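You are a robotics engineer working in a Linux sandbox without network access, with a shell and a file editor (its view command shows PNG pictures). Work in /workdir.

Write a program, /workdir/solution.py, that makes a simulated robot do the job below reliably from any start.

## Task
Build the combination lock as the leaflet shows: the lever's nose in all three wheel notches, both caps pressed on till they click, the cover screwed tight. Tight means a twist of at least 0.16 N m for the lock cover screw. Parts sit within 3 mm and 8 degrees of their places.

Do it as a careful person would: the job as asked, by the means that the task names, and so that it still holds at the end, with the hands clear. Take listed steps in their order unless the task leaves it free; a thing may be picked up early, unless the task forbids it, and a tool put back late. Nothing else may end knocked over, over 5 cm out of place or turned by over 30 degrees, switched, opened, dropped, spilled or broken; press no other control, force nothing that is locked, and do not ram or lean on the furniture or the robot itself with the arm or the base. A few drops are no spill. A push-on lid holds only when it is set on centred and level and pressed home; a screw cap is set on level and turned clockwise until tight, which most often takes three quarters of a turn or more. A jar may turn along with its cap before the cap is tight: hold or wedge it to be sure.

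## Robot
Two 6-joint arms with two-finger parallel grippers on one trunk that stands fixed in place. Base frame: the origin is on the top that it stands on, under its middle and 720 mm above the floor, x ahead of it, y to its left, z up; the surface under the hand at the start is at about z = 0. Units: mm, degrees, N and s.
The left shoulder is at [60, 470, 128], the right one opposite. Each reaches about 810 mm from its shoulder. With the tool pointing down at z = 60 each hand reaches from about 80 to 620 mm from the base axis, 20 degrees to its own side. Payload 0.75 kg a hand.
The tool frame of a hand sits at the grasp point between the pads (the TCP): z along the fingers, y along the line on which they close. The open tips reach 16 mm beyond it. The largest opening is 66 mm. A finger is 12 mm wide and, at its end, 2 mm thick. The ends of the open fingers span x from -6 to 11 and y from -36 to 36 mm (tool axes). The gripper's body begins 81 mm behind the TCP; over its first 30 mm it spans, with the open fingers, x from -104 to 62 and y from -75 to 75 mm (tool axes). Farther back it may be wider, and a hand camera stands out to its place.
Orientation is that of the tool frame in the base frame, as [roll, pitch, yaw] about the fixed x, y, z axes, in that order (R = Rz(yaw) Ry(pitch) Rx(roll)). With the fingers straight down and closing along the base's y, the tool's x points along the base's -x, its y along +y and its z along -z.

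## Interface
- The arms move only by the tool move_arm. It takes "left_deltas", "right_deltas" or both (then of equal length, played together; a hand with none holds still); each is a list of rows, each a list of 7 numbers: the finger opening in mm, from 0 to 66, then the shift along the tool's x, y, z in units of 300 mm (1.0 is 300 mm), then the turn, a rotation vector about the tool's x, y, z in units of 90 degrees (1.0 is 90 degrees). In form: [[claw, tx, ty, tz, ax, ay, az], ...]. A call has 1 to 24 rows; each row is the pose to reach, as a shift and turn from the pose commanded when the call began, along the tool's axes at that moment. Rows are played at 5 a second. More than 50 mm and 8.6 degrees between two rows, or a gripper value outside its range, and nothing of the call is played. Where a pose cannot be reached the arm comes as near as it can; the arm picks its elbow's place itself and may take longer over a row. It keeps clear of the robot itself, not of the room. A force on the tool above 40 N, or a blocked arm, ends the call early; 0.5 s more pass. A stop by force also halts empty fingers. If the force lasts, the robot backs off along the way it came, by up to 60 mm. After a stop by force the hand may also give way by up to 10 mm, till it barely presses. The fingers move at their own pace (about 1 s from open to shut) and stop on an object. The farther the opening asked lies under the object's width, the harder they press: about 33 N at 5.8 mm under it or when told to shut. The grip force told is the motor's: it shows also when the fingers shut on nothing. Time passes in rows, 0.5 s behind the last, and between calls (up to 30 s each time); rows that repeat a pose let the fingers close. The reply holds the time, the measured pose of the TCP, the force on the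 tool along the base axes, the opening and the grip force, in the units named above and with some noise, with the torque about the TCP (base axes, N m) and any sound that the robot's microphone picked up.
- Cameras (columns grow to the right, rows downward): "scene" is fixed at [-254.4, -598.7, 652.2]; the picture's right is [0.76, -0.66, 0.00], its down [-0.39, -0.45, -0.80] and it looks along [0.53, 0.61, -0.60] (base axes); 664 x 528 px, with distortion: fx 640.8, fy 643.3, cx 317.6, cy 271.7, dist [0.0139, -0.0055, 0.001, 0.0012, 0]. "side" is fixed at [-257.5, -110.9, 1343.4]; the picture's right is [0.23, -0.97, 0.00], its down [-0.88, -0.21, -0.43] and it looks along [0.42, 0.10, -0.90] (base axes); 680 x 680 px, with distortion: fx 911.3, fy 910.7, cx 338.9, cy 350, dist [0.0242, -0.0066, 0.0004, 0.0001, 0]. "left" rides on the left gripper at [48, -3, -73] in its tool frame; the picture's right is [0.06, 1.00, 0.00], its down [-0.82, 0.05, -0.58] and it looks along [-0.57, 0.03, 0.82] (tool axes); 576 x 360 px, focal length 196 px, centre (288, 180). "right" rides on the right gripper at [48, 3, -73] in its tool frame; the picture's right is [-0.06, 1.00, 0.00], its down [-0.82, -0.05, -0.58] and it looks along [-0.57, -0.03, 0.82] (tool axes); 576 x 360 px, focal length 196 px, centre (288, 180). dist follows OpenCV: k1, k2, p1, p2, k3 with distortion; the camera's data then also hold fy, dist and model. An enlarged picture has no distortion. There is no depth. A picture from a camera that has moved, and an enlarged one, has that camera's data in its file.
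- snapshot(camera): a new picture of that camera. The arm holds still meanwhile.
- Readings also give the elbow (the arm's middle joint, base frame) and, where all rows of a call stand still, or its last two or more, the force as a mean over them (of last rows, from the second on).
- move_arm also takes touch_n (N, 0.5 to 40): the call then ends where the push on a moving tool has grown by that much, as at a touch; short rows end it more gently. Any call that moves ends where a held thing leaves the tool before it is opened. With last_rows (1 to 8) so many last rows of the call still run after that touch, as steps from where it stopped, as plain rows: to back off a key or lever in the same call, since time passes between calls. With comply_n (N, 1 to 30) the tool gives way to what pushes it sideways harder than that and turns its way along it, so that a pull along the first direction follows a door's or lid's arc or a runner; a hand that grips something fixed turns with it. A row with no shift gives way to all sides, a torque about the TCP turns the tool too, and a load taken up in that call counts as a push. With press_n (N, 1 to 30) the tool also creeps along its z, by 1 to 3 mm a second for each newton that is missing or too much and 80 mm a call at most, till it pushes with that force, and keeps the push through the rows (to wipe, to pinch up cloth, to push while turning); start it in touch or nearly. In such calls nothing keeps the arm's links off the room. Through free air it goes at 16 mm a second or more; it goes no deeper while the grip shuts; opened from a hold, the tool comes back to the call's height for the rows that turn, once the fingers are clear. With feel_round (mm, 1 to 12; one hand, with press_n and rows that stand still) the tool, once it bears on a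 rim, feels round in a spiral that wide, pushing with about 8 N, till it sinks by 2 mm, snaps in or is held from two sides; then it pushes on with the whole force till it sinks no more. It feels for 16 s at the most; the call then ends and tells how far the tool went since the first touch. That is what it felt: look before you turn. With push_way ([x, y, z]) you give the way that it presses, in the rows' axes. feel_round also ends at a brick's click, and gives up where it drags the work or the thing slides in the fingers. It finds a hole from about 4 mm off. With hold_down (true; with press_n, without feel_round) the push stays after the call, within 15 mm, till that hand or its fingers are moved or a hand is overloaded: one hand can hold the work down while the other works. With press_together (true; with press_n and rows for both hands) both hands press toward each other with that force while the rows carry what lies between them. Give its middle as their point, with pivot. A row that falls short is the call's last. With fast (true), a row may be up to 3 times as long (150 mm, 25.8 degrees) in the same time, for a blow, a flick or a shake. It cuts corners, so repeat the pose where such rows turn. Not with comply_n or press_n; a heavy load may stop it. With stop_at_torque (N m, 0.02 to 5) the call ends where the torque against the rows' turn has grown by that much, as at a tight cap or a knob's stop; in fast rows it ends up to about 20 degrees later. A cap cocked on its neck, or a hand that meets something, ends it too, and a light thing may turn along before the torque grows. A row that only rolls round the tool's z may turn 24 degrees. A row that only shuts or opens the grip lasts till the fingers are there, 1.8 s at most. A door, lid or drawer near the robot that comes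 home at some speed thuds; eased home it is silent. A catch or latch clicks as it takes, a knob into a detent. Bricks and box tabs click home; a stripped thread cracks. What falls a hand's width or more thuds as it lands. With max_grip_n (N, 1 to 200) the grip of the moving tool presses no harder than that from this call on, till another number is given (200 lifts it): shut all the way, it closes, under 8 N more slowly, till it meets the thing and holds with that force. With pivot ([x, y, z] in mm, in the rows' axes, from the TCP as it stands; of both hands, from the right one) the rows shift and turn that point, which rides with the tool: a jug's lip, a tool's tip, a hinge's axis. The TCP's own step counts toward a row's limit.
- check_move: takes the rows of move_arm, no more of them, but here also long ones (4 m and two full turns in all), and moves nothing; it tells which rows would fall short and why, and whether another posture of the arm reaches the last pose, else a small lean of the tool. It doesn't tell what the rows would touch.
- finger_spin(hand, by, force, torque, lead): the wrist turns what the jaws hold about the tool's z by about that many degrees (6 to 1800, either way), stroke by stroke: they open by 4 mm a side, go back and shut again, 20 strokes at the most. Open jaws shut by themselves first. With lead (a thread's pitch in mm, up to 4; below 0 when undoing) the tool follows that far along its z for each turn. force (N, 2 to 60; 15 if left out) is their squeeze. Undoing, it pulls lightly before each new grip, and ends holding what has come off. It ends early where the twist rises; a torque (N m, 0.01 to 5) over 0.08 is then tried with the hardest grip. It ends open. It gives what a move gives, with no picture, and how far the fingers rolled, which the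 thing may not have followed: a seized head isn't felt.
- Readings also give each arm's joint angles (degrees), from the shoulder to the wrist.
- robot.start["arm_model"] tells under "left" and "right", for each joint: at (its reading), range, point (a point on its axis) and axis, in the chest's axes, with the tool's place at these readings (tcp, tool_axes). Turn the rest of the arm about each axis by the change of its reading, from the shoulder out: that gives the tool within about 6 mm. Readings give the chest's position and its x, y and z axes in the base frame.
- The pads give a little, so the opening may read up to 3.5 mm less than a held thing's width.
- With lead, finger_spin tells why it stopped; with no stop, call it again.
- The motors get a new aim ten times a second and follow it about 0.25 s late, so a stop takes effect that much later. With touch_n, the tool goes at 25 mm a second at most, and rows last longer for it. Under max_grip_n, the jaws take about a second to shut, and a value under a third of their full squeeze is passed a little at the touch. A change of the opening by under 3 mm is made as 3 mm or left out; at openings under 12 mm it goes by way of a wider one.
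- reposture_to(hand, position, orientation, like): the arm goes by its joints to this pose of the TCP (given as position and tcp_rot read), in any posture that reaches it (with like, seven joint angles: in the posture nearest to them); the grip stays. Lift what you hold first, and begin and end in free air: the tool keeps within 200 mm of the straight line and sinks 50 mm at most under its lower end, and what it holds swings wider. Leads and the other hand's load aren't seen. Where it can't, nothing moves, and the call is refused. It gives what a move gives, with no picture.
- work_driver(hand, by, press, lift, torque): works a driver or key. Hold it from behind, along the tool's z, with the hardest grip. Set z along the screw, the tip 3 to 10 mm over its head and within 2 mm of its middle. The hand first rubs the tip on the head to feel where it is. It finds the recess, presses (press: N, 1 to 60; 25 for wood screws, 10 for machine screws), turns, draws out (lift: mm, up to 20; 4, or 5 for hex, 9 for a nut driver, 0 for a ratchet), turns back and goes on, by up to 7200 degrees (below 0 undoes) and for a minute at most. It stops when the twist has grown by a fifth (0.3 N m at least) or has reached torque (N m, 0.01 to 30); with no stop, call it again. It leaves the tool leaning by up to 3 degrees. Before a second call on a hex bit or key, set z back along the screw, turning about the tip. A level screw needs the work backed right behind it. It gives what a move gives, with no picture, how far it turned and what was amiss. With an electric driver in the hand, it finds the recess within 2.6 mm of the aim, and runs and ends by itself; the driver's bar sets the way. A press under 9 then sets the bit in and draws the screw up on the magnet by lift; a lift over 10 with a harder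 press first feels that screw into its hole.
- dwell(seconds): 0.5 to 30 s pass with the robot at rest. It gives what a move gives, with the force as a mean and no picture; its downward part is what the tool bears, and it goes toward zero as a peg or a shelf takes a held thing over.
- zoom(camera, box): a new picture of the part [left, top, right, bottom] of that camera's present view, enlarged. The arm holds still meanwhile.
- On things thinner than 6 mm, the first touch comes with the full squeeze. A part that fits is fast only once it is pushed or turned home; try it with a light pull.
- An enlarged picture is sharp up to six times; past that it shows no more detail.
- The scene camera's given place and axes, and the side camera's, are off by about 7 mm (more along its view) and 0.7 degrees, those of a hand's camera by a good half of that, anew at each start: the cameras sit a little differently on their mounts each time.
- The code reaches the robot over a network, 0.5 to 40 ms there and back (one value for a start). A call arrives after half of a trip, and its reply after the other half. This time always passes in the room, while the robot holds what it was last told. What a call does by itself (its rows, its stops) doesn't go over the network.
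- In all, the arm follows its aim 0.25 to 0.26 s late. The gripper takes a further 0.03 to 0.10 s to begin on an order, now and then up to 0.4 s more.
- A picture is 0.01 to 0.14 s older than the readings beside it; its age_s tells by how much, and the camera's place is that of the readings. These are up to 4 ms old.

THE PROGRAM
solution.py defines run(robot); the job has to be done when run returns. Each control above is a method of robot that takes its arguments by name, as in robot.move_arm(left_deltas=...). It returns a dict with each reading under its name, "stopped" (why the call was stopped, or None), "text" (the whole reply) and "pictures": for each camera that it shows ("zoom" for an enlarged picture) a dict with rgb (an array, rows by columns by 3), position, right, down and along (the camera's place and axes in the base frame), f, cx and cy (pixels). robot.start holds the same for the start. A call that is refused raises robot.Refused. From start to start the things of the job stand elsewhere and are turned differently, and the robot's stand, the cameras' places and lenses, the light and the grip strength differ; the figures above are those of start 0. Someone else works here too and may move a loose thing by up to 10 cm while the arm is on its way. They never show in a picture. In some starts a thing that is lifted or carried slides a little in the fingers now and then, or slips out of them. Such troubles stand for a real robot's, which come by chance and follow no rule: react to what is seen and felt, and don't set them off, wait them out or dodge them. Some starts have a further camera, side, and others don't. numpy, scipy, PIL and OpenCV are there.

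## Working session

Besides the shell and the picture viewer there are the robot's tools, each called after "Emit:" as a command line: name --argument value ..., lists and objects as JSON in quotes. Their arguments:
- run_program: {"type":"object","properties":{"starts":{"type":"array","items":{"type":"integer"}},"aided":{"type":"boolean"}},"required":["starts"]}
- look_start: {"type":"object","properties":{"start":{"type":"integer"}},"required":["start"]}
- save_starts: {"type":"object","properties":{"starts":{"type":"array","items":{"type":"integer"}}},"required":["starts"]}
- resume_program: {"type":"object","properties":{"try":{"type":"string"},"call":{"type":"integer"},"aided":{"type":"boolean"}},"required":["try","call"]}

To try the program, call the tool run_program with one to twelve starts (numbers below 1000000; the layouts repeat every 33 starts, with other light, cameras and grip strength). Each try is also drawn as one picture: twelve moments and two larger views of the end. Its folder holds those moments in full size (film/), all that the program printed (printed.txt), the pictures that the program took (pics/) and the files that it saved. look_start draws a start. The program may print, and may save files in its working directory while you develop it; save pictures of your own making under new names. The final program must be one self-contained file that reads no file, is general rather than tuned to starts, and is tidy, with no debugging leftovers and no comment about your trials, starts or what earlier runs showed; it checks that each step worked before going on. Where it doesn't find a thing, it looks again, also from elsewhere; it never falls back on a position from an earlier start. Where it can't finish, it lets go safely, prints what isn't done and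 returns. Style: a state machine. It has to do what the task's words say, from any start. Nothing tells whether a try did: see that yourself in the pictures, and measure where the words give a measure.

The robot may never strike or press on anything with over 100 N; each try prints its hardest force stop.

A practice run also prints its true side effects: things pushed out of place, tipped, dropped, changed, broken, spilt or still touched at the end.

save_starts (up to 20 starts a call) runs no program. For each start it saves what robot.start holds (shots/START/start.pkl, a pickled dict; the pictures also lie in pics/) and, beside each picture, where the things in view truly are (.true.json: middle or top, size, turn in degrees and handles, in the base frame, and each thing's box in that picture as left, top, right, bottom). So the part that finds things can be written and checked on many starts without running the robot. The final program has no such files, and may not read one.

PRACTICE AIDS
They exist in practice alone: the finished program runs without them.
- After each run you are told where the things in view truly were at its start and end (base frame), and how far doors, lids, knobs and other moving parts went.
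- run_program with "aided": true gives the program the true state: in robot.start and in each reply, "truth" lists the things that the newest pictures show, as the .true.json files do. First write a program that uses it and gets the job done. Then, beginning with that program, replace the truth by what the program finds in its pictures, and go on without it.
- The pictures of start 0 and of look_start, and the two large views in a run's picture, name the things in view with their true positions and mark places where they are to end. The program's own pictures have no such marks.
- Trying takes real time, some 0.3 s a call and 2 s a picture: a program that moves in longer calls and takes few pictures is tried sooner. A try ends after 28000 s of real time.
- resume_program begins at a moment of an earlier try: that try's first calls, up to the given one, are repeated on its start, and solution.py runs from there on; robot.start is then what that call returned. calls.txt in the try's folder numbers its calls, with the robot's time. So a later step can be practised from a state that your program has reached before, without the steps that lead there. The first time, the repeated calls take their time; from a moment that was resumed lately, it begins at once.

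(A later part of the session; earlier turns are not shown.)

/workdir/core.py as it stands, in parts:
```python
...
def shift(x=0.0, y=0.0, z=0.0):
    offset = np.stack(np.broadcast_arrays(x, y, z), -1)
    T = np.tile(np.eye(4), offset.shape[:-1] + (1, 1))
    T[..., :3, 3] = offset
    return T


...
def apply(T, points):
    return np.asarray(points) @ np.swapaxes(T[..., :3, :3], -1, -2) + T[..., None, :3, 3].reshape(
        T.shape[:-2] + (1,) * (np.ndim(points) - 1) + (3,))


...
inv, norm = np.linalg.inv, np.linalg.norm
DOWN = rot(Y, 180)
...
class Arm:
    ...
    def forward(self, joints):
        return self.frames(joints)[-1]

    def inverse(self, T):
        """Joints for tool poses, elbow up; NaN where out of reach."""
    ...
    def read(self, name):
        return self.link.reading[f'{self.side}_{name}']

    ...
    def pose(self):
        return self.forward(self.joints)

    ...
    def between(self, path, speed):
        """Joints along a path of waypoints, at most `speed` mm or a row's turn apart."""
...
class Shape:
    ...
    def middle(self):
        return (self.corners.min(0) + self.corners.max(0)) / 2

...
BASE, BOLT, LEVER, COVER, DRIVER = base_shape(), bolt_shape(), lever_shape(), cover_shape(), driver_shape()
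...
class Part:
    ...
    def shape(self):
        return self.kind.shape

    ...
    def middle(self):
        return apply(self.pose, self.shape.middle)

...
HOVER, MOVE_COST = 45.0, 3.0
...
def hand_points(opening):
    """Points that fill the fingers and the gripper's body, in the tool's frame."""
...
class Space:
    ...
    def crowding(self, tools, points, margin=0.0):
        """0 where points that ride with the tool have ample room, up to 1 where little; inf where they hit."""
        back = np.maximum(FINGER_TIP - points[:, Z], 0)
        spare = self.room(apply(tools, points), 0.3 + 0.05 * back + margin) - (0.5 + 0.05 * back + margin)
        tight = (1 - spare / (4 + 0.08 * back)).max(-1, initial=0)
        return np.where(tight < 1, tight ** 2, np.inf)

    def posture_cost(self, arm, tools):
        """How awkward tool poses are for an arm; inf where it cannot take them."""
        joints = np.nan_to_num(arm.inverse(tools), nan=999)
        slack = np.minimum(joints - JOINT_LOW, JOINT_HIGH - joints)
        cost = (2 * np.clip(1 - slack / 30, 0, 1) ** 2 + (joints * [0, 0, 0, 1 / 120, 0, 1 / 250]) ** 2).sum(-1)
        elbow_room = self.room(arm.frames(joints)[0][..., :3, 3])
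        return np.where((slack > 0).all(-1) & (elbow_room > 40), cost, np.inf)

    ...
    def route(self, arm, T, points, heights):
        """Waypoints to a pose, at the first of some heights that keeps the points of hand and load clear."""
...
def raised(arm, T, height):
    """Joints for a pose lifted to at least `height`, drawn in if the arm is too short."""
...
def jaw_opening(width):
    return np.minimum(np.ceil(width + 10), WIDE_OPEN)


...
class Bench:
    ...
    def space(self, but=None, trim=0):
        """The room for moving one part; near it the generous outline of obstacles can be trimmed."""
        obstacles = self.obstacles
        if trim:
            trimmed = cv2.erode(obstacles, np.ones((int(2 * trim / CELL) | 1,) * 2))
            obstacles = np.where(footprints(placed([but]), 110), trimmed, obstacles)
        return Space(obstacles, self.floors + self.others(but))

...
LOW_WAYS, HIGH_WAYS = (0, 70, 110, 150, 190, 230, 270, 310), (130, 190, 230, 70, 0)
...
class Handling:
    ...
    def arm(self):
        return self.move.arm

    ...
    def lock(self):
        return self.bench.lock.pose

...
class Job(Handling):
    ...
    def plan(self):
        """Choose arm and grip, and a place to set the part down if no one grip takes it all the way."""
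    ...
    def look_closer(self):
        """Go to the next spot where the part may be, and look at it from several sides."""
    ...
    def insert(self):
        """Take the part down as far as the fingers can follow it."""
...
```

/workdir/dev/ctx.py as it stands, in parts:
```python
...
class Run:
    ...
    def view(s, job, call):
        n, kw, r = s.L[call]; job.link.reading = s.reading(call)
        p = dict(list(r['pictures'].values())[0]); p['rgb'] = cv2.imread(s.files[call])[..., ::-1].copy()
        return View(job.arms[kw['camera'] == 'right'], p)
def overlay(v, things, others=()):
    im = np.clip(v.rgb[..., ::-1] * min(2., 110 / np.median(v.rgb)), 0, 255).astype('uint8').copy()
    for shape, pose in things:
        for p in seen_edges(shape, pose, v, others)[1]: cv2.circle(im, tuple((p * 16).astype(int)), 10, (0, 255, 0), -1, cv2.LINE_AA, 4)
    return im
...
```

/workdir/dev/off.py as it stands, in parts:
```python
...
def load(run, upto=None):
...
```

View /tmp/m.png

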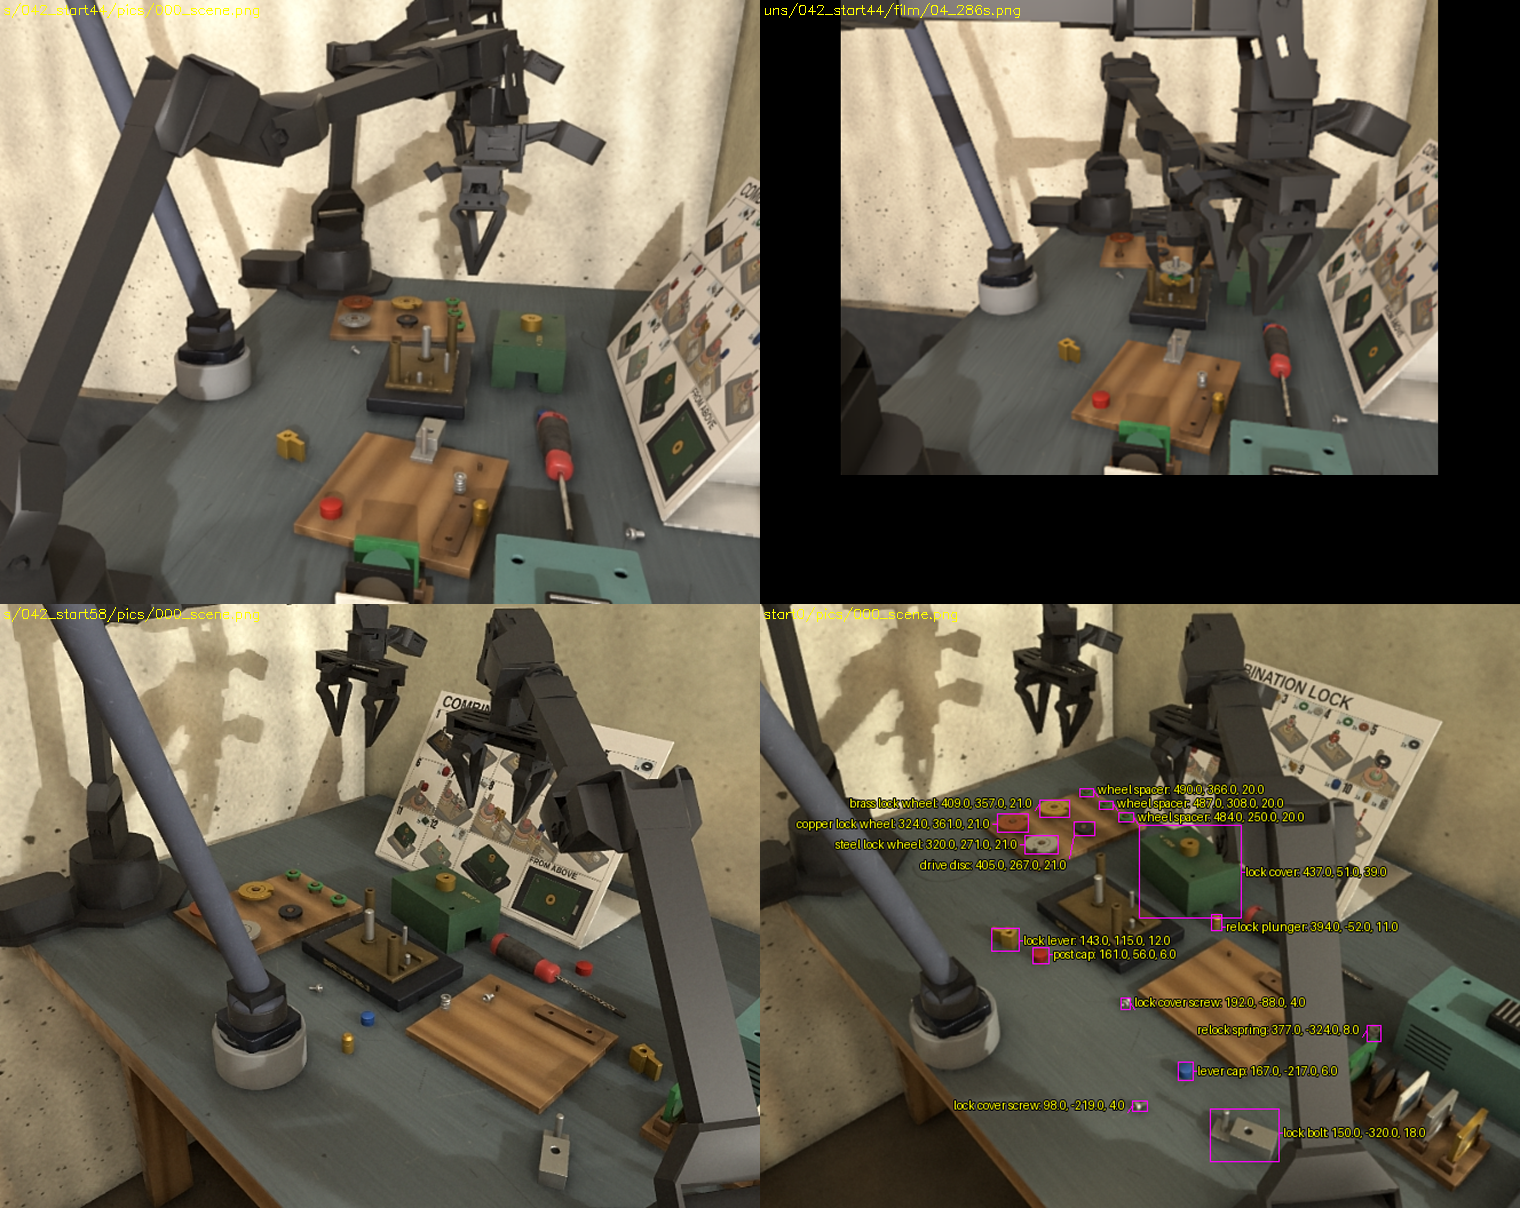

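```bash
cd /workdir; cat > /tmp/q5.py <<'E'
import sys; sys.path.insert(0,'/workdir')
import glob,pickle,os,numpy as np
for d in sorted(glob.glob('/workdir/runs/03[0-3]_*')+glob.glob('/workdir/runs/042_*')):
    try: L=pickle.load(open(d+'/log.pkl','rb'))
    except Exception as e: continue
    el=np.array([r['left_elbow']+r['right_elbow'] for n,kw,r in L if 'left_elbow' in r])
    lean=[(i,r['left_elbow']) for i,(n,kw,r) in enumerate(L) if 'leant' in r.get('text','')]
    print(os.path.basename(d),int(d.split('start')[1])%33,'L ymax %.0f xmin %.0f | R ymin %.0f xmin %.0f'%(el[:,1].max(),el[:,0].min(),el[:,4].min(),el[:,3].min()),lean[:1])
E
./py -W ignore /tmp/q5.py; grep -n "def survey_postures" -A32 src/*.py | cut -d- -f3- ; grep -n "def parking" -A5 src/*.py
```

```text
030_start5 5 L ymax 460 xmin 69 | R ymin -460 xmin 91 []
031_start23 23 L ymax 497 xmin -28 | R ymin -618 xmin -111 []
031_start24 24 L ymax 491 xmin -17 | R ymin -618 xmin -72 []
031_start25 25 L ymax 490 xmin -17 | R ymin -618 xmin -72 []
031_start26 26 L ymax 492 xmin -44 | R ymin -619 xmin -118 []
031_start27 27 L ymax 495 xmin -17 | R ymin -617 xmin -61 []
031_start28 28 L ymax 518 xmin -73 | R ymin -618 xmin -129 [(543, [-5.9, 518.2, 423.0])]
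031_start29 29 L ymax 490 xmin -16 | R ymin -619 xmin -62 []
031_start30 30 L ymax 498 xmin -71 | R ymin -619 xmin -69 []
031_start31 31 L ymax 490 xmin -18 | R ymin -618 xmin -70 []
031_start32 32 L ymax 498 xmin -18 | R ymin -618 xmin -69 []
032_start36 3 L ymax 490 xmin -17 | R ymin -617 xmin -60 []
032_start45 12 L ymax 500 xmin -18 | R ymin -619 xmin -61 []
032_start46 13 L ymax 497 xmin -41 | R ymin -617 xmin -70 []
032_start47 14 L ymax 490 xmin -17 | R ymin -619 xmin -61 []
032_start48 15 L ymax 490 xmin -19 | R ymin -620 xmin -61 []
032_start50 17 L ymax 494 xmin -71 | R ymin -619 xmin -73 []
032_start51 18 L ymax 490 xmin -18 | R ymin -620 xmin -62 []
032_start54 21 L ymax 490 xmin -17 | R ymin -618 xmin -61 []
032_start59 26 L ymax 490 xmin -17 | R ymin -620 xmin -60 []
032_start61 28 L ymax 494 xmin -18 | R ymin -620 xmin -73 []
033_start34 1 L ymax 490 xmin -16 | R ymin -616 xmin -68 []
033_start37 4 L ymax 493 xmin -73 | R ymin -619 xmin -71 []
033_start38 5 L ymax 491 xmin -17 | R ymin -619 xmin -115 []
033_start41 8 L ymax 490 xmin -16 | R ymin -620 xmin -69 []
033_start42 9 L ymax 490 xmin -16 | R ymin -619 xmin -60 []
033_start49 16 L ymax 615 xmin -72 | R ymin -619 xmin -127 []
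033_start52 19 L ymax 490 xmin -17 | R ymin -618 xmin -60 []
033_start53 20 L ymax 517 xmin -44 | R ymin -617 xmin -119 []
033_start55 22 L ymax 508 xmin -17 | R ymin -618 xmin -61 []
033_start56 23 L ymax 498 xmin -40 | R ymin -624 xmin -119 []
033_start57 24 L ymax 490 xmin -72 | R ymin -618 xmin -71 []
033_start60 27 L ymax 497 xmin -70 | R ymin -618 xmin -73 []
042_start33 0 L ymax 491 xmin -17 | R ymin -618 xmin -70 []
042_start35 2 L ymax 495 xmin -71 | R ymin -618 xmin -126 []
042_start39 6 L ymax 490 xmin -16 | R ymin -618 xmin -61 []
042_start40 7 L ymax 490 xmin -17 | R ymin -619 xmin -60 []
042_start43 10 L ymax 493 xmin -18 | R ymin -620 xmin -70 []
042_start44 11 L ymax 524 xmin -71 | R ymin -619 xmin -126 [(184, [31.9, 524.0, 428.0])]
042_start58 25 L ymax 522 xmin -17 | R ymin -618 xmin -72 [(182, [36.0, 521.8, 428.0])]
042_start71 5 L ymax 490 xmin -17 | R ymin -618 xmin -116 []
042_start80 14 L ymax 490 xmin -18 | R ymin -616 xmin -60 []
042_start82 16 L ymax 528 xmin -72 | R ymin -618 xmin -70 []
042_start86 20 L ymax 496 xmin -45 | R ymin -691 xmin -118 []
042_start89 23 L ymax 497 xmin -17 | R ymin -620 xmin -61 []
src/70_bench.py:13:def survey_postures(arm, lap):
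    """Joints from which a hand's camera sees the bench from many sides; each lap gives other ones."""
    rows, last = SURVEY_ROWS[arm.side], arm.inverse(parking(arm))
    spots = [(x, y) for columns, order in zip(SURVEY_COLUMNS, (rows, rows[::-1]))
             for row, y in enumerate(order) for x in columns[::1 - 2 * (row % 2)]]
    for k, spot in enumerate(spots, 31 * lap):
        tools, way, slant = camera_poses(arm, spot, 320)
        joints = np.nan_to_num(arm.inverse(tools), nan=999)
        hand = apply(tools, hand_points(WIDE_OPEN)[::3])
        elbow_swing = arm.frames(np.linspace(last, joints, 9))[0][..., Y, 3].max(0)
        safe = (np.all((joints > JOINT_LOW) & (joints < JOINT_HIGH), -1) & (elbow_swing < 492)
                & np.all((hand > (20, -600, 140)) & (hand < (560, 490, 600)), (1, 2))
                & (norm(tools[:, :2, 3], axis=1) > 175) & (norm(hand[..., :2], axis=-1).min(1) > 70))
        cost = (abs(joints[:, 5] - 130 * np.sin(0.9 * k)) / 30 + abs(wrap(way - 137.5 * k)) / 60
                + abs(slant - (24 if k % 3 else 10)) / 10)
        if safe.any():
            last = joints[np.argmin(np.where(safe, cost, np.inf))]
            yield last


def parking(arm):
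    return shift(380, -370 * arm.sign, 230) @ rot(Z, 25 * arm.sign) @ DOWN


def silhouette(view, things, grow):
    """The pixels that (shape, pose) pairs cover."""
    mask = np.zeros(view.size[::-1], np.uint8)
    for shape, pose in things:
        for solid in shape.solids:
            pixels, depth = view.project(apply(pose, solid))
            if depth.min() > 10:
                cv2.fillConvexPoly(mask, cv2.convexHull(np.rint(pixels).astype(np.int32)), 1)
    return cv2.dilate(mask, np.ones((2 * grow + 1, 2 * grow + 1)))
src/70_bench.py:33:def parking(arm):
src/70_bench.py-34-    return shift(380, -370 * arm.sign, 230) @ rot(Z, 25 * arm.sign) @ DOWN
src/70_bench.py-35-
src/70_bench.py-36-
src/70_bench.py-37-def silhouette(view, things, grow):
src/70_bench.py-38-    """The pixels that (shape, pose) pairs cover."""
```

```bash
cd /workdir; cat > /tmp/q6.py <<'E'
import sys; sys.path.insert(0,'/workdir')
from dev.ctx import *
ims=[]
for run,c in (('042_start44',183),('042_start58',181),('042_start82',150),('042_start86',1121)):
    R=Run(run); job=R.job(c); h=job.bench.space().height
    im=cv2.applyColorMap(np.clip(h*1.2,0,255).astype('uint8'),cv2.COLORMAP_JET)
    for y in (470,600): cv2.line(im,(int((y+570)/1.5),0),(int((y+570)/1.5),559),(255,255,255),1)
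    ims.append(im[::-1,::-1])
cv2.imwrite('/tmp/m.png',np.vstack([np.hstack(ims[:2]),np.hstack(ims[2:])]))
import glob
for d in sorted(glob.glob('/workdir/runs/03[1-3]_*')+glob.glob('/workdir/runs/042_*')):
    try: L=pickle.load(open(d+'/log.pkl','rb'))
    except Exception as e: continue
    rows=[(i,r) for i,(n,kw,r) in enumerate(L) if 'left_elbow' in r]
    q=np.radians([r['left_joint angles'][:2] for i,r in rows])
    y=470+(300*np.sin(-q[:,1])+20)*np.sin(q[:,0])+25*abs(np.cos(q[:,0]))
    k=y.argmax(); hy=max(r['left_position'][1] for i,r in rows)
    print(os.path.basename(d),int(d.split('start')[1])%33,round(y.max()),rows[k][0],np.degrees(q[k]).round(),'hand ymax',hy, 'LEANT' if any('leant' in r['text'] for i,r in rows) else '')
E
./py -W ignore /tmp/q6.py
```

```text
031_start23 23 566 507 [ 58. -15.] hand ymax 489.1 
031_start24 24 564 50 [ 58. -15.] hand ymax 454.5 
031_start25 25 566 50 [ 58. -15.] hand ymax 455.7 
031_start26 26 573 162 [ 70. -16.] hand ymax 476.0 
031_start27 27 567 193 [ 46. -18.] hand ymax 454.7 
031_start28 28 581 544 [ 36. -27.] hand ymax 454.6 LEANT
031_start29 29 567 50 [ 58. -15.] hand ymax 483.5 
031_start30 30 577 138 [ 60. -17.] hand ymax 454.8 
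031_start31 31 563 50 [ 58. -14.] hand ymax 455.3 
031_start32 32 579 138 [ 66. -17.] hand ymax 455.2 
032_start36 3 565 50 [ 58. -15.] hand ymax 455.3 
032_start45 12 575 140 [ 50. -19.] hand ymax 455.2 
032_start46 13 571 405 [ 72. -15.] hand ymax 457.5 
032_start47 14 566 50 [ 58. -15.] hand ymax 454.6 
032_start48 15 565 50 [ 58. -15.] hand ymax 455.4 
032_start50 17 567 185 [ 47. -17.] hand ymax 459.1 
032_start51 18 563 50 [ 58. -14.] hand ymax 455.4 
032_start54 21 566 50 [ 58. -15.] hand ymax 454.9 
032_start59 26 566 50 [ 58. -15.] hand ymax 476.4 
032_start61 28 575 406 [ 70. -16.] hand ymax 455.0 
033_start34 1 569 300 [ 73. -15.] hand ymax 454.8 
033_start37 4 569 745 [ 56. -16.] hand ymax 465.2 
033_start38 5 568 552 [ 73. -14.] hand ymax 463.8 
033_start41 8 569 513 [ 73. -15.] hand ymax 457.1 
033_start42 9 564 50 [ 58. -15.] hand ymax 455.3 
033_start49 16 681 415 [ 59. -45.] hand ymax 616.8 
033_start52 19 566 50 [ 58. -15.] hand ymax 455.3 
033_start53 20 577 185 [ 32. -28.] hand ymax 455.7 
033_start55 22 574 176 [ 38. -23.] hand ymax 454.3 
033_start56 23 569 291 [ 72. -15.] hand ymax 489.1 
033_start57 24 568 649 [ 56. -16.] hand ymax 455.6 
033_start60 27 569 184 [ 46. -18.] hand ymax 455.9 
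042_start33 0 572 553 [ 72. -15.] hand ymax 455.1 
042_start35 2 573 806 [ 72. -16.] hand ymax 455.7 
042_start39 6 565 50 [ 58. -15.] hand ymax 454.8 
042_start40 7 565 50 [ 58. -15.] hand ymax 470.8 
042_start43 10 574 433 [ 69. -16.] hand ymax 455.5 
042_start44 11 602 184 [ 63. -23.] hand ymax 454.9 LEANT
042_start58 25 601 182 [ 65. -22.] hand ymax 455.2 LEANT
042_start71 5 568 512 [ 73. -14.] hand ymax 459.1 
042_start80 14 566 50 [ 58. -15.] hand ymax 455.1 
042_start82 16 581 482 [ 60. -18.] hand ymax 615.1 
042_start86 20 572 479 [ 58. -16.] hand ymax 454.2 
042_start89 23 565 50 [ 58. -15.] hand ymax 489.9 
```

View /tmp/m.png

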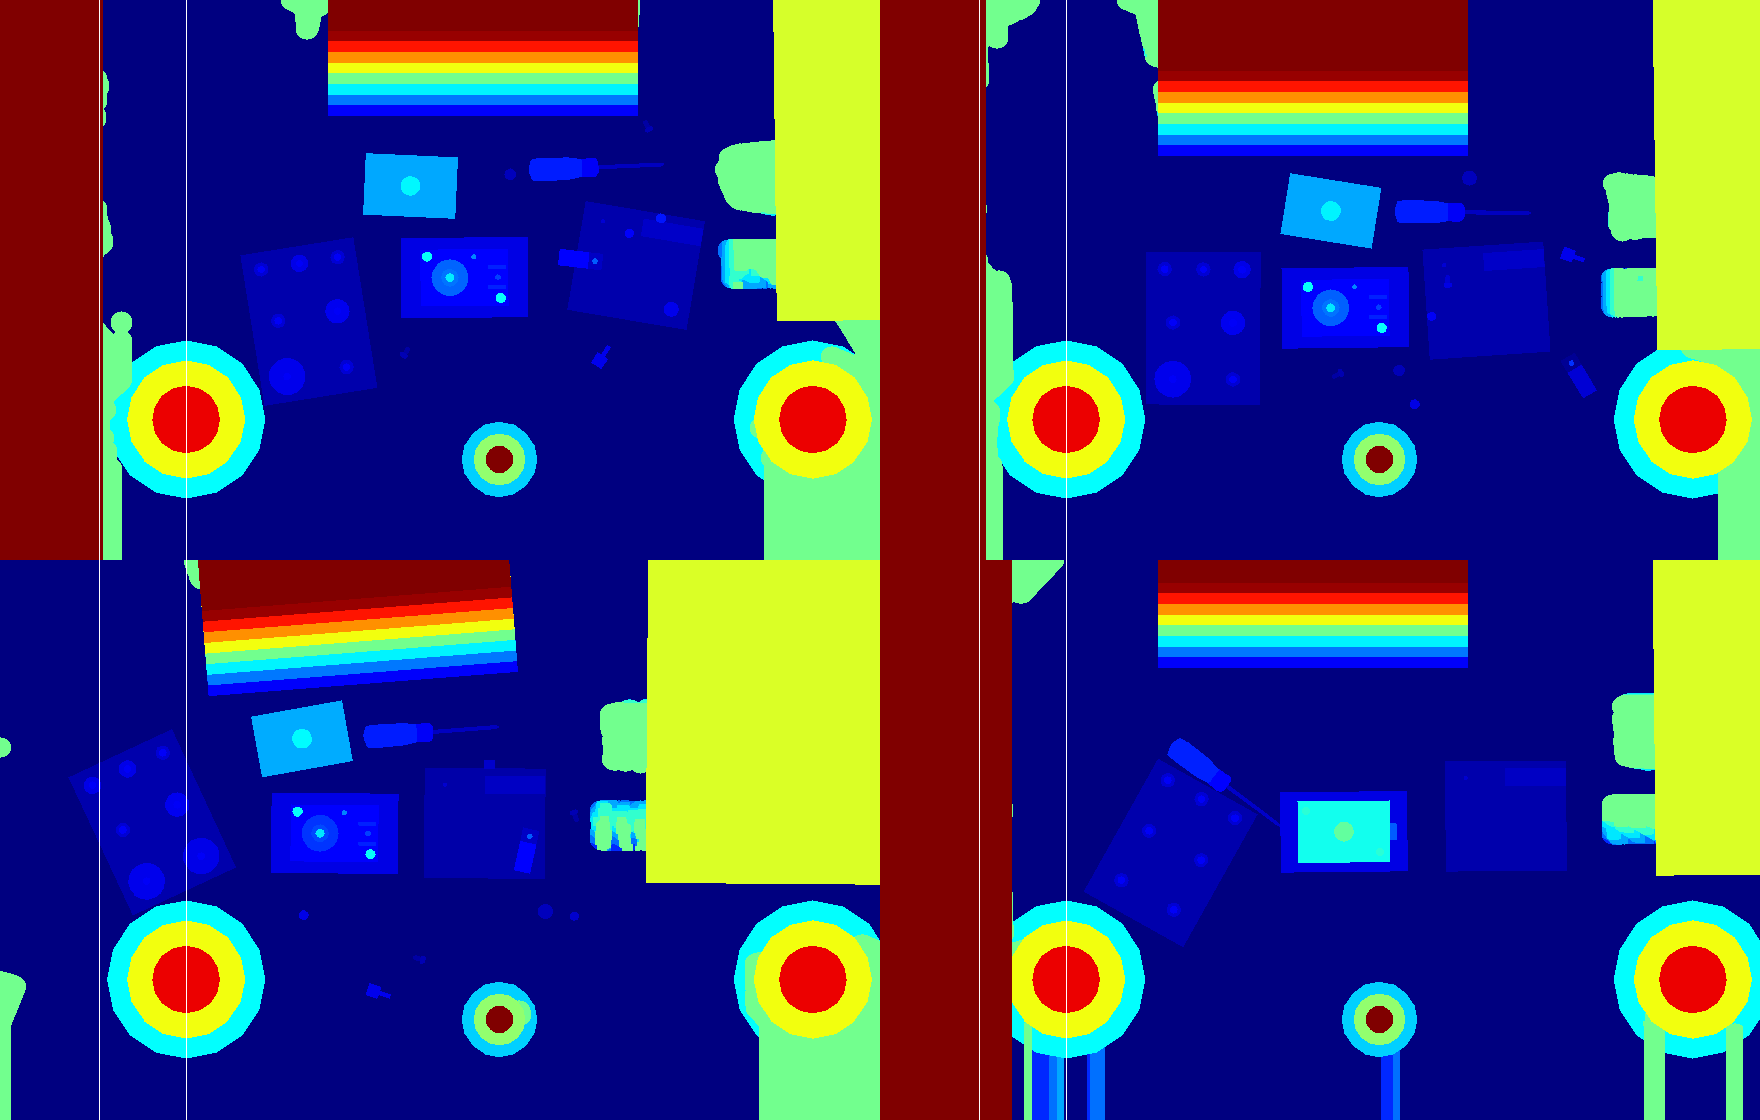

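```bash
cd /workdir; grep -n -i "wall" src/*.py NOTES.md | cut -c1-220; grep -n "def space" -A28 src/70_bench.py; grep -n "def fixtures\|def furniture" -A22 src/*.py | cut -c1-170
```

```text
src/40_shape.py:4:    """A rigid thing as convex solids, fixed edges and round walls whose outline depends on the view."""
src/40_shape.py:7:        self.spacing, self.edges, self.walls, self.solids = spacing, [], [], []
src/40_shape.py:43:                self.walls.append([*at, r0 + t * (r1 - r0), z0 + t * (z1 - z0), (r1 - r0) / (z1 - z0)])
src/40_shape.py:85:        if self.walls:
src/40_shape.py:86:            x, y, radius, z, slope = np.array(self.walls).T
src/70_bench.py:10:PEG_SHOULDER, NEAR_EDGE, BACK_ROW, REACH, TALLEST, WALL = 18.0, -40, 440, 600, 104.0, 1000.0
src/70_bench.py:248:        The bench's left edge is taken for a wall; the drop behind its near edge is no obstacle.
src/70_bench.py:264:        height[:, left + int(np.median(np.c_[solid[near:far, left:], np.ones(far - near)].argmax(1))):] = WALL
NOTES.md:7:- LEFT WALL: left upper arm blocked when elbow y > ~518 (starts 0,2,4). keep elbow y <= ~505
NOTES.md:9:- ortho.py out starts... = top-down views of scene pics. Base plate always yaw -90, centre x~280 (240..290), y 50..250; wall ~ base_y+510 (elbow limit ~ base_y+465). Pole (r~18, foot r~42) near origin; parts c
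NOTES.md:17:3 edge-based model fitter (boxes/cylinders + marks, finger occluders); 4 generic regrasp planner (analytic IK, collision SDF, elbow/wall limit), right arm relays parts to a staging spot (x 120..200, y~0) for 
NOTES.md:30:wheel r27 h5 notch hw4.5 bottom 19 ring 14.2 hole 6.45; spacer r12.4 h4; disc r17.6 h6; caps r10.5/8 wall 10.6 seam 7.6 top 12.5; lever +-9 h23 nose to 26 hw3 hole 3.8; bolt(origin hole) block -15.5..28.5 +-1
NOTES.md:41:- any lost part / trouble -> let go safely, full new survey (other viewpoints), new map + find. One detection pipeline: odd-colour mask in mosaics -> peaks per kind -> local multi-view edge search -> fit -> g
339:    def space(self, but=None, trim=0):
340-        """The room for moving one part; near it the generous outline of obstacles can be trimmed."""
341-        obstacles = self.obstacles
342-        if trim:
343-            trimmed = cv2.erode(obstacles, np.ones((int(2 * trim / CELL) | 1,) * 2))
344-            obstacles = np.where(footprints(placed([but]), 110), trimmed, obstacles)
345-        return Space(obstacles, self.floors + self.others(but))
346-
347-    def place_lock(self, pose):
348-        self.lock.pose = pose
349-        for part in self.parts:
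350-            if part.fitted:
351-                part.pose = pose @ part.seat
352-
353-    def confirm(self, thing, views, least=0.42):
354-        """Keep a thing's pose, corrected, only if the views show it there; gives the score that it has then."""
355-        if thing.pose is None:
356-            return least
357-        others = self.others(thing)
358-        views = best_views(views, thing.middle, [], 8)
359-        found = fit(thing.shape, thing.pose, views, (3, 3, 0.7, 0.1, 0.1, 2), 3, others=others)
360-        score = merit(thing, found, views, others, self.white)
361-        thing.pose = found.pose if score > least else None
362-        return max(score, least)
363-
364-    def take_stock(self, survey, wanted=None):
365-        """Find all things, the broadest first, and map what else stands about.
366-
367-        Once the work has begun and a part is `wanted`, strays are also sought on top of other things.
```

```bash
cd /workdir; cat > /tmp/q7.py <<'E'
import sys; sys.path.insert(0,'/workdir')
from dev.ctx import *
import glob
for d in sorted(glob.glob('/workdir/runs/03[1-3]_*')+glob.glob('/workdir/runs/042_*')):
    try: R=Run(os.path.basename(d)); job=R.job(130)
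    except Exception as e: continue
    L=R.L; rows=[(i,r) for i,(n,kw,r) in enumerate(L) if 'left_elbow' in r]
    q=np.radians([r['left_joint angles'][:2] for i,r in rows])
    y=470+(300*np.sin(-q[:,1])+20)*np.sin(q[:,0])+25*abs(np.cos(q[:,0]))
    print(os.path.basename(d),int(d.split('start')[1])%33,'corner',round(y.max()),'lock',job.bench.lock.middle[:2].round(),'d',round(y.max()-job.bench.lock.middle[1]), 'LEANT' if any('leant' in r['text'] for i,r in rows) else '')
E
./py -W ignore /tmp/q7.py | sort -k2n
```

```text
042_start33 0 corner 572 lock [277.  50.] d 522 
033_start34 1 corner 569 lock [277.  50.] d 518 
042_start35 2 corner 573 lock [270.  52.] d 521 
032_start36 3 corner 565 lock [276.  53.] d 512 
033_start37 4 corner 569 lock [284.  44.] d 525 
033_start38 5 corner 568 lock [275.  46.] d 522 
042_start71 5 corner 568 lock [275.  46.] d 522 
042_start39 6 corner 565 lock [277.  49.] d 516 
042_start40 7 corner 565 lock [276. 150.] d 415 
033_start41 8 corner 569 lock [223.  51.] d 518 
033_start42 9 corner 564 lock [282.  50.] d 514 
042_start43 10 corner 574 lock [276.  49.] d 526 
042_start44 11 corner 602 lock [273.  52.] d 550 LEANT
032_start45 12 corner 575 lock [276. 102.] d 473 
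032_start46 13 corner 571 lock [277.  48.] d 522 
032_start47 14 corner 566 lock [275.  52.] d 514 
042_start80 14 corner 566 lock [274.  49.] d 517 
032_start48 15 corner 565 lock [279.  45.] d 519 
033_start49 16 corner 681 lock [279. 248.] d 433 
042_start82 16 corner 581 lock [279. 247.] d 334 
032_start50 17 corner 567 lock [272.  47.] d 520 
032_start51 18 corner 563 lock [274.  51.] d 512 
033_start52 19 corner 566 lock [282.  54.] d 512 
033_start53 20 corner 577 lock [282.  51.] d 526 
042_start86 20 corner 572 lock [282.  51.] d 521 
032_start54 21 corner 566 lock [280.  52.] d 514 
033_start55 22 corner 574 lock [278.  51.] d 524 
031_start23 23 corner 566 lock [222. 153.] d 413 
033_start56 23 corner 569 lock [222. 153.] d 416 
042_start89 23 corner 565 lock [222. 153.] d 412 
031_start24 24 corner 564 lock [276.  48.] d 516 
033_start57 24 corner 568 lock [277.  48.] d 520 
031_start25 25 corner 566 lock [228.  51.] d 515 
042_start58 25 corner 601 lock [228.  51.] d 550 LEANT
031_start26 26 corner 573 lock [279. 152.] d 421 
032_start59 26 corner 566 lock [278. 152.] d 413 
031_start27 27 corner 567 lock [277.  52.] d 516 
033_start60 27 corner 569 lock [278.  52.] d 517 
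031_start28 28 corner 581 lock [277.  50.] d 531 LEANT
032_start61 28 corner 575 lock [277.  51.] d 524 
031_start29 29 corner 567 lock [282.  99.] d 468 
031_start30 30 corner 577 lock [274. 103.] d 474 
031_start31 31 corner 563 lock [278. 100.] d 463 
031_start32 32 corner 579 lock [283.  48.] d 531 
```

```bash
cd /workdir
cat > /tmp/q8.py <<'E'
import sys; sys.path.insert(0,'/workdir')
from dev.ctx import *
import core
np.set_printoptions(precision=0, suppress=True, linewidth=200)
def why(sp, arm, T, points, heights):
    goal = arm.inverse(T); ends = arm.forward(np.array([arm.aim, goal]))
    print(' from',arm.side,arm.aim,ends[0][:3,3],'to',goal,ends[1][:3,3])
    probes = np.vstack([np.zeros(3), points[points[:, Z] > -10][::12]])
    middle = arm.inverse(shift(300, -150 * arm.sign, 220) @ DOWN)
    for margin, via, height in product((4,), ([], [middle]), heights):
        first, last = (raised(arm, end, height) for end in ends)
        path = np.array([arm.aim, first, *via, last, goal])
        if np.isnan(path).any(): print('  nan'); continue
        J=arm.between(path, 15); tools = arm.forward(J)
        away = norm((apply(tools, probes)[:, None] - apply(ends, probes))[..., :2], axis=-1).max(2).min(1)
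        J=J[away>6]; tools, margins = tools[away > 6], np.minimum(margin, 0.4 * (away[away > 6, None] - 6))
        c=~np.isfinite(sp.crowding(tools, points, margins)); p=~np.isfinite(sp.posture_cost(arm, tools))
        print('  ',len(via),height,'n',len(J),'crowd',np.flatnonzero(c)[[0,-1]] if c.any() else '', tools[c][0][:3,3] if c.any() else '','post',np.flatnonzero(p)[[0,-1]] if p.any() else '', J[p][0] if p.any() else '')
for run,c in (('042_start35',542),('042_start35',757),('042_start71',606),('042_start43',643)):
    R=Run(run); job=R.job(c); print('---',run,c)
    def travel(arm,T,load=None):
        try: job.space.route(arm,T,hand_points(arm.opening),HIGH_WAYS); print(' ok',arm.inverse(T)); arm.aim=arm.inverse(T)
        except Trouble: why(job.space,arm,T,hand_points(arm.opening),HIGH_WAYS)
    job.travel=travel; job.park=lambda a:None
    core.take_view=lambda *a:None; job.bench.identify=lambda *a:False
    if c==643:
        job.arm.opening=jaw_opening(job.move.width); travel(job.arm,shift(z=HOVER+14)@job.part.pose@job.move.grip)
    else: job.look_closer()
E
./py -W ignore /tmp/q8.py
```

```text
--- 042_start35 542Traceback (most recent call last):
  File "/tmp/q8.py", line 28, in <module>
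    else: job.look_closer()
          ~~~~~~~~~~~~~~~^^
  File "/workdir/core.py", line 2005, in look_closer
    raise Trouble(f'the {part.name} is not to be seen')
core.Trouble: the screw 2 is not to be seen
```

```bash
cd /workdir; python3 - <<'E'
s=open('/tmp/q8.py').read()
s=s.replace("for run,c in (('042_start35',542),('042_start35',757),('042_start71',606),('042_start43',643)):","for run,c,lead in (('042_start35',542,(94,92)),('042_start35',757,(95,91)),('042_start71',606,(90,93)),('042_start43',643,0)):")
s=s.replace("    else: job.look_closer()","    else:\n        for a in job.arms: a.aim=a.joints\n        job.part.leads=[np.array(lead,float)]; job.look_closer()")
s=s.replace("    if c==643:\n","    if c==643:\n        if job.move is None: job.plan()\n        for a in job.arms: a.aim=a.joints\n")
open('/tmp/q8.py','w').write(s)
E
./py -W ignore /tmp/q8.py
```

```text
--- 042_start35 542
 ok [ 83.  -7. 122.   3.  47.  -9.]
 ok [ 72.  20.  88.  18.  86. -68.]
 from left [ 72.  20.  88.  18.  86. -68.] [126.  69. 109.] to [115.  13. 109. -37.  74. -81.] [ 20. 106.  87.]
   0 130 n 15 crowd [ 1 12] [111.  77. 123.] post  
   0 190 n 14 crowd [ 1 11] [103.  80. 179.] post  
   0 230 n 19 crowd [ 2 11] [ 99.  80. 218.] post  
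   0 70 n 15 crowd [ 1 12] [108.  80.  97.] post  
   0 0 n 15 crowd [ 1 12] [108.  80.  97.] post  
   1 130 n 58 crowd [43 55] [138. 101. 157.] post  
   1 190 n 58 crowd [43 48] [139. 103. 193.] post  
   1 230 n 62 crowd [42 47] [143. 103. 216.] post  
   1 70 n 58 crowd [42 55] [145.  99. 134.] post  
   1 0 n 58 crowd [42 55] [145.  99. 134.] post  
--- 042_start35 757
 ok [ 83.  -7. 122.   3.  46.  -9.]
 ok [ 72.  20.  88.  17.  85. -68.]
 from left [ 72.  20.  88.  17.  85. -68.] [127.  68. 109.] to [115.  13. 109. -37.  74. -80.] [ 21. 105.  87.]
   0 130 n 15 crowd [ 1 12] [112.  76. 123.] post  
   0 190 n 14 crowd [ 1 11] [104.  79. 179.] post  
   0 230 n 19 crowd [ 2 11] [100.  79. 218.] post  
   0 70 n 15 crowd [ 1 12] [109.  79.  97.] post  
   0 0 n 15 crowd [ 1 12] [109.  79.  97.] post  
   1 130 n 58 crowd [43 55] [139. 101. 157.] post  
   1 190 n 58 crowd [43 53] [140. 103. 193.] post  
   1 230 n 62 crowd [42 47] [144. 103. 216.] post  
   1 70 n 58 crowd [42 55] [146.  99. 134.] post  
   1 0 n 58 crowd [42 55] [146.  99. 134.] post  
--- 042_start71 606
 ok [ 84.  -5. 121.   2.  46.  -7.]
 ok [ 73.  21.  88.  18.  85. -67.]
 from left [ 73.  21.  88.  18.  85. -67.] [118.  69. 105.] to [115.  15. 109. -37.  73. -80.] [ 17. 108.  80.]
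   0 130 n 14 crowd [ 0 11] [107.  75. 124.] post  
   0 190 n 14 crowd [ 1 11] [ 98.  78. 180.] post  
   0 230 n 20 crowd [ 1 11] [103.  74. 223.] post  
   0 70 n 15 crowd [ 1 12] [101.  80.  92.] post  
   0 0 n 15 crowd [ 1 12] [101.  80.  92.] post  
   1 130 n 58 crowd [42 54] [140. 102. 159.] post  
   1 190 n 58 crowd [42 48] [140. 104. 194.] post  
   1 230 n 64 crowd [44 48] [137. 104. 216.] post  
   1 70 n 58 crowd [42 54] [143.  99. 130.] post  
   1 0 n 58 crowd [42 54] [143.  99. 130.] post  
--- 042_start43 643Traceback (most recent call last):
  File "/tmp/q8.py", line 29, in <module>
    job.arm.opening=jaw_opening(job.move.width); travel(job.arm,shift(z=HOVER+14)@job.part.pose@job.move.grip)
                                                 ~~~~~~^^^^^^^^^^^^^^^^^^^^^^^^^^^^^^^^^^^^^^^^^^^^^^^^^^^^^^^
  File "/tmp/q8.py", line 22, in travel
    try: job.space.route(arm,T,hand_points(arm.opening),HIGH_WAYS); print(' ok',arm.inverse(T)); arm.aim=arm.inverse(T)
         ^^^^^^^^^^^^^^^
AttributeError: 'NoneType' object has no attribute 'route'
```

```bash
cd /workdir; sed -i "s/        if job.move is None: job.plan()/        job.park=lambda a:None; job.tries.clear(); job.plan()/; s/for run,c,lead in (.*/for run,c,lead in (('042_start43',643,0),):/" /tmp/q8.py; ./py -W ignore /tmp/q8.py; grep -n "^\[64[345]\]" runs/042_start43/notes.txt | cut -c1-200 | tail -8
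```

```text
--- 042_start43 643
 from right [ 70.  30.  63.   0.  87. 113.] [235.  -2. 141.] to [ 115.    7.  119.  -41.   38. -107.] [-41. -62.  74.]
   0 130 n 48 crowd [18 43] [124.  -1. 137.] post  
   0 190 n 49 crowd [19 41] [109.  -1. 193.] post  
   0 230 n 55 crowd [20 42] [107.   2. 236.] post  
   0 70 n 48 crowd [19 47] [125.   1. 110.] post  
   0 0 n 48 crowd [19 47] [125.   1. 110.] post  
   1 130 n 53 crowd [33 47] [145. -64. 165.] post  
   1 190 n 54 crowd [32 45] [141. -67. 198.] post  
   1 230 n 59 crowd [33 45] [131. -66. 220.] post  
   1 70 n 53 crowd [33 52] [151. -59. 133.] post  
   1 0 n 53 crowd [33 52] [151. -59. 133.] post  
701:[643] TURN [-1.   -0.19 -0.01] height -1.6 False
702:[643] == choose screw 1 call 643 t 1232.0 real 2153 cpu 225
703:[643] RSS 428
704:[643] == plan screw 2 call 643 t 1232.0 real 2153 cpu 225
705:[643] PLAN screw 2 right 25.2 [133.32 -41.92   6.95] tilts [33, 33] [115.  15. 122. -52.  30. -92.] [ 66.  19. 115.  47.  41.  78.] pt [ 4.15 -0.3  14.49]
706:[643] == approach screw 2 call 643 t 1232.0 real 2169 cpu 236
707:[644] TROUBLE approach Trouble('there is no clear way')
708:[644] == clear screw 2 call 644 t 1244.6 real 2175 cpu 237
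```

```bash
cd /workdir; cat > /tmp/q9.py <<'E'
import sys; sys.path.insert(0,'/workdir')
from dev.ctx import *
R=Run('042_start86'); job=R.job(1121)
calls=[i for i in range(1115,1122) if R.L[i][0]=='zoom']
ims=[]
for i in calls:
    v=R.view(job,i); ims.append(overlay(v,[(DRIVER,job.part.pose)]+job.bench.floors))
cv2.imwrite('/tmp/m.png',np.hstack([cv2.resize(im,(int(im.shape[1]*520/im.shape[0]),520)) for im in ims[:2]]))
E
./py -W ignore /tmp/q9.py; sed -n 364,430p src/70_bench.py
```

```text
    def take_stock(self, survey, wanted=None):
        """Find all things, the broadest first, and map what else stands about.

        Once the work has begun and a part is `wanted`, strays are also sought on top of other things.
        """
        self.white = survey.white
        self.confirm(self.lock, survey.views, 0.3)
        if self.lock.pose is None:
            survey.find(self.lock, [], [], survey.leaflet)
        if self.lock.pose is None:
            raise Trouble('the lock base is not to be seen')
        self.place_lock(self.lock.pose)
        for thing in self.board, self.tray, *self.loose:
            self.confirm(thing, survey.views, 0.5 if thing.shape.radius < 20 else 0.42)
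            thing.leads = []
        for floor in self.board, self.tray:
            if floor.pose is None:
                survey.find(floor, [], self.assembly + self.floors, survey.leaflet)

        def missing():
            return sorted((part for part in self.loose if part.pose is None), key=lambda part: -part.shape.breadth)

        for part in missing():
            if part.shape.breadth > 30:
                survey.find(part, self.floors, self.others(), survey.leaflet)
        self.obstacles = np.maximum(survey.obstacles(self.floors + self.others()),
                                    draw_solids([(NEIGHBOURS, self.lock.pose)]))
        for part in missing():
            if part.shape.breadth <= 30:
                survey.find(part, self.floors, self.others(), self.obstacles)
        for part in dict.fromkeys([wanted, *missing()]) if wanted else ():
            self.seek_on_top(part, survey)
        self.pegs = self.pegs or [(PEG, shift(*part.middle[:2])) for part in self.loose
                                  if part.kind in PEGGED_KINDS and part.pose is not None]

    def seek_on_top(self, part, survey):
        """Unless a part has been found for sure, look for it on top of other things as well."""
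        score = self.confirm(part, survey.views, 0.3)
        if score < 0.42:
            alike = placed([twin for twin in self.loose if (twin.kind, twin.colour) == (part.kind, part.colour)])
            if part.kind is screw:  # a fitted screw or the bright end of the bolt would pass for it
                alike += [(BOLT_END, self.lock.pose), *(thing for thing in self.assembly if thing[0] is SCREW)]
            barred = survey.leaflet + footprints(alike, 10)
            survey.find(part, self.floors + self.others(part), self.others(part), barred, (28, 45, 90), score)

    def identify(self, part, spot, views):
        """Tell from near views whether a part lies at a spot, and how."""
        for other in self.loose:
            if other.pose is not None and norm(other.middle[:2] - spot) < 12:
                other.leads.insert(0, other.middle[:2])
                self.confirm(other, views, 1 if (other.kind, other.colour) == (part.kind, part.colour) else 0.42)
        others = self.others()
        floor = draw_solids(self.floors + others)
        found = examine(part.kind, spot, floor, views, others, LEANS)
        for step in 12 * part.shape.grain * np.transpose(grid((-1, 0, 1), (-1, 0, 1))) if found.score < 0.5 else ():
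            found = likeliest([found, examine(part.kind, spot + step, floor, views, others)])
        note('CLOSER', part.name, spot.round(), len(views), round(found.score, 2), found.pose is not None and pose_step(found.pose)) #dev
        if merit(part, found, views, others, self.white) > 0.42:
            part.pose = found.pose
            self.obstacles[footprints(placed([part]), part.shape.breadth / 5) > 0] = 0
        return part.pose is not None


def placed(things):
    return [(thing.shape, thing.pose) for thing in things if thing.pose is not None]
```

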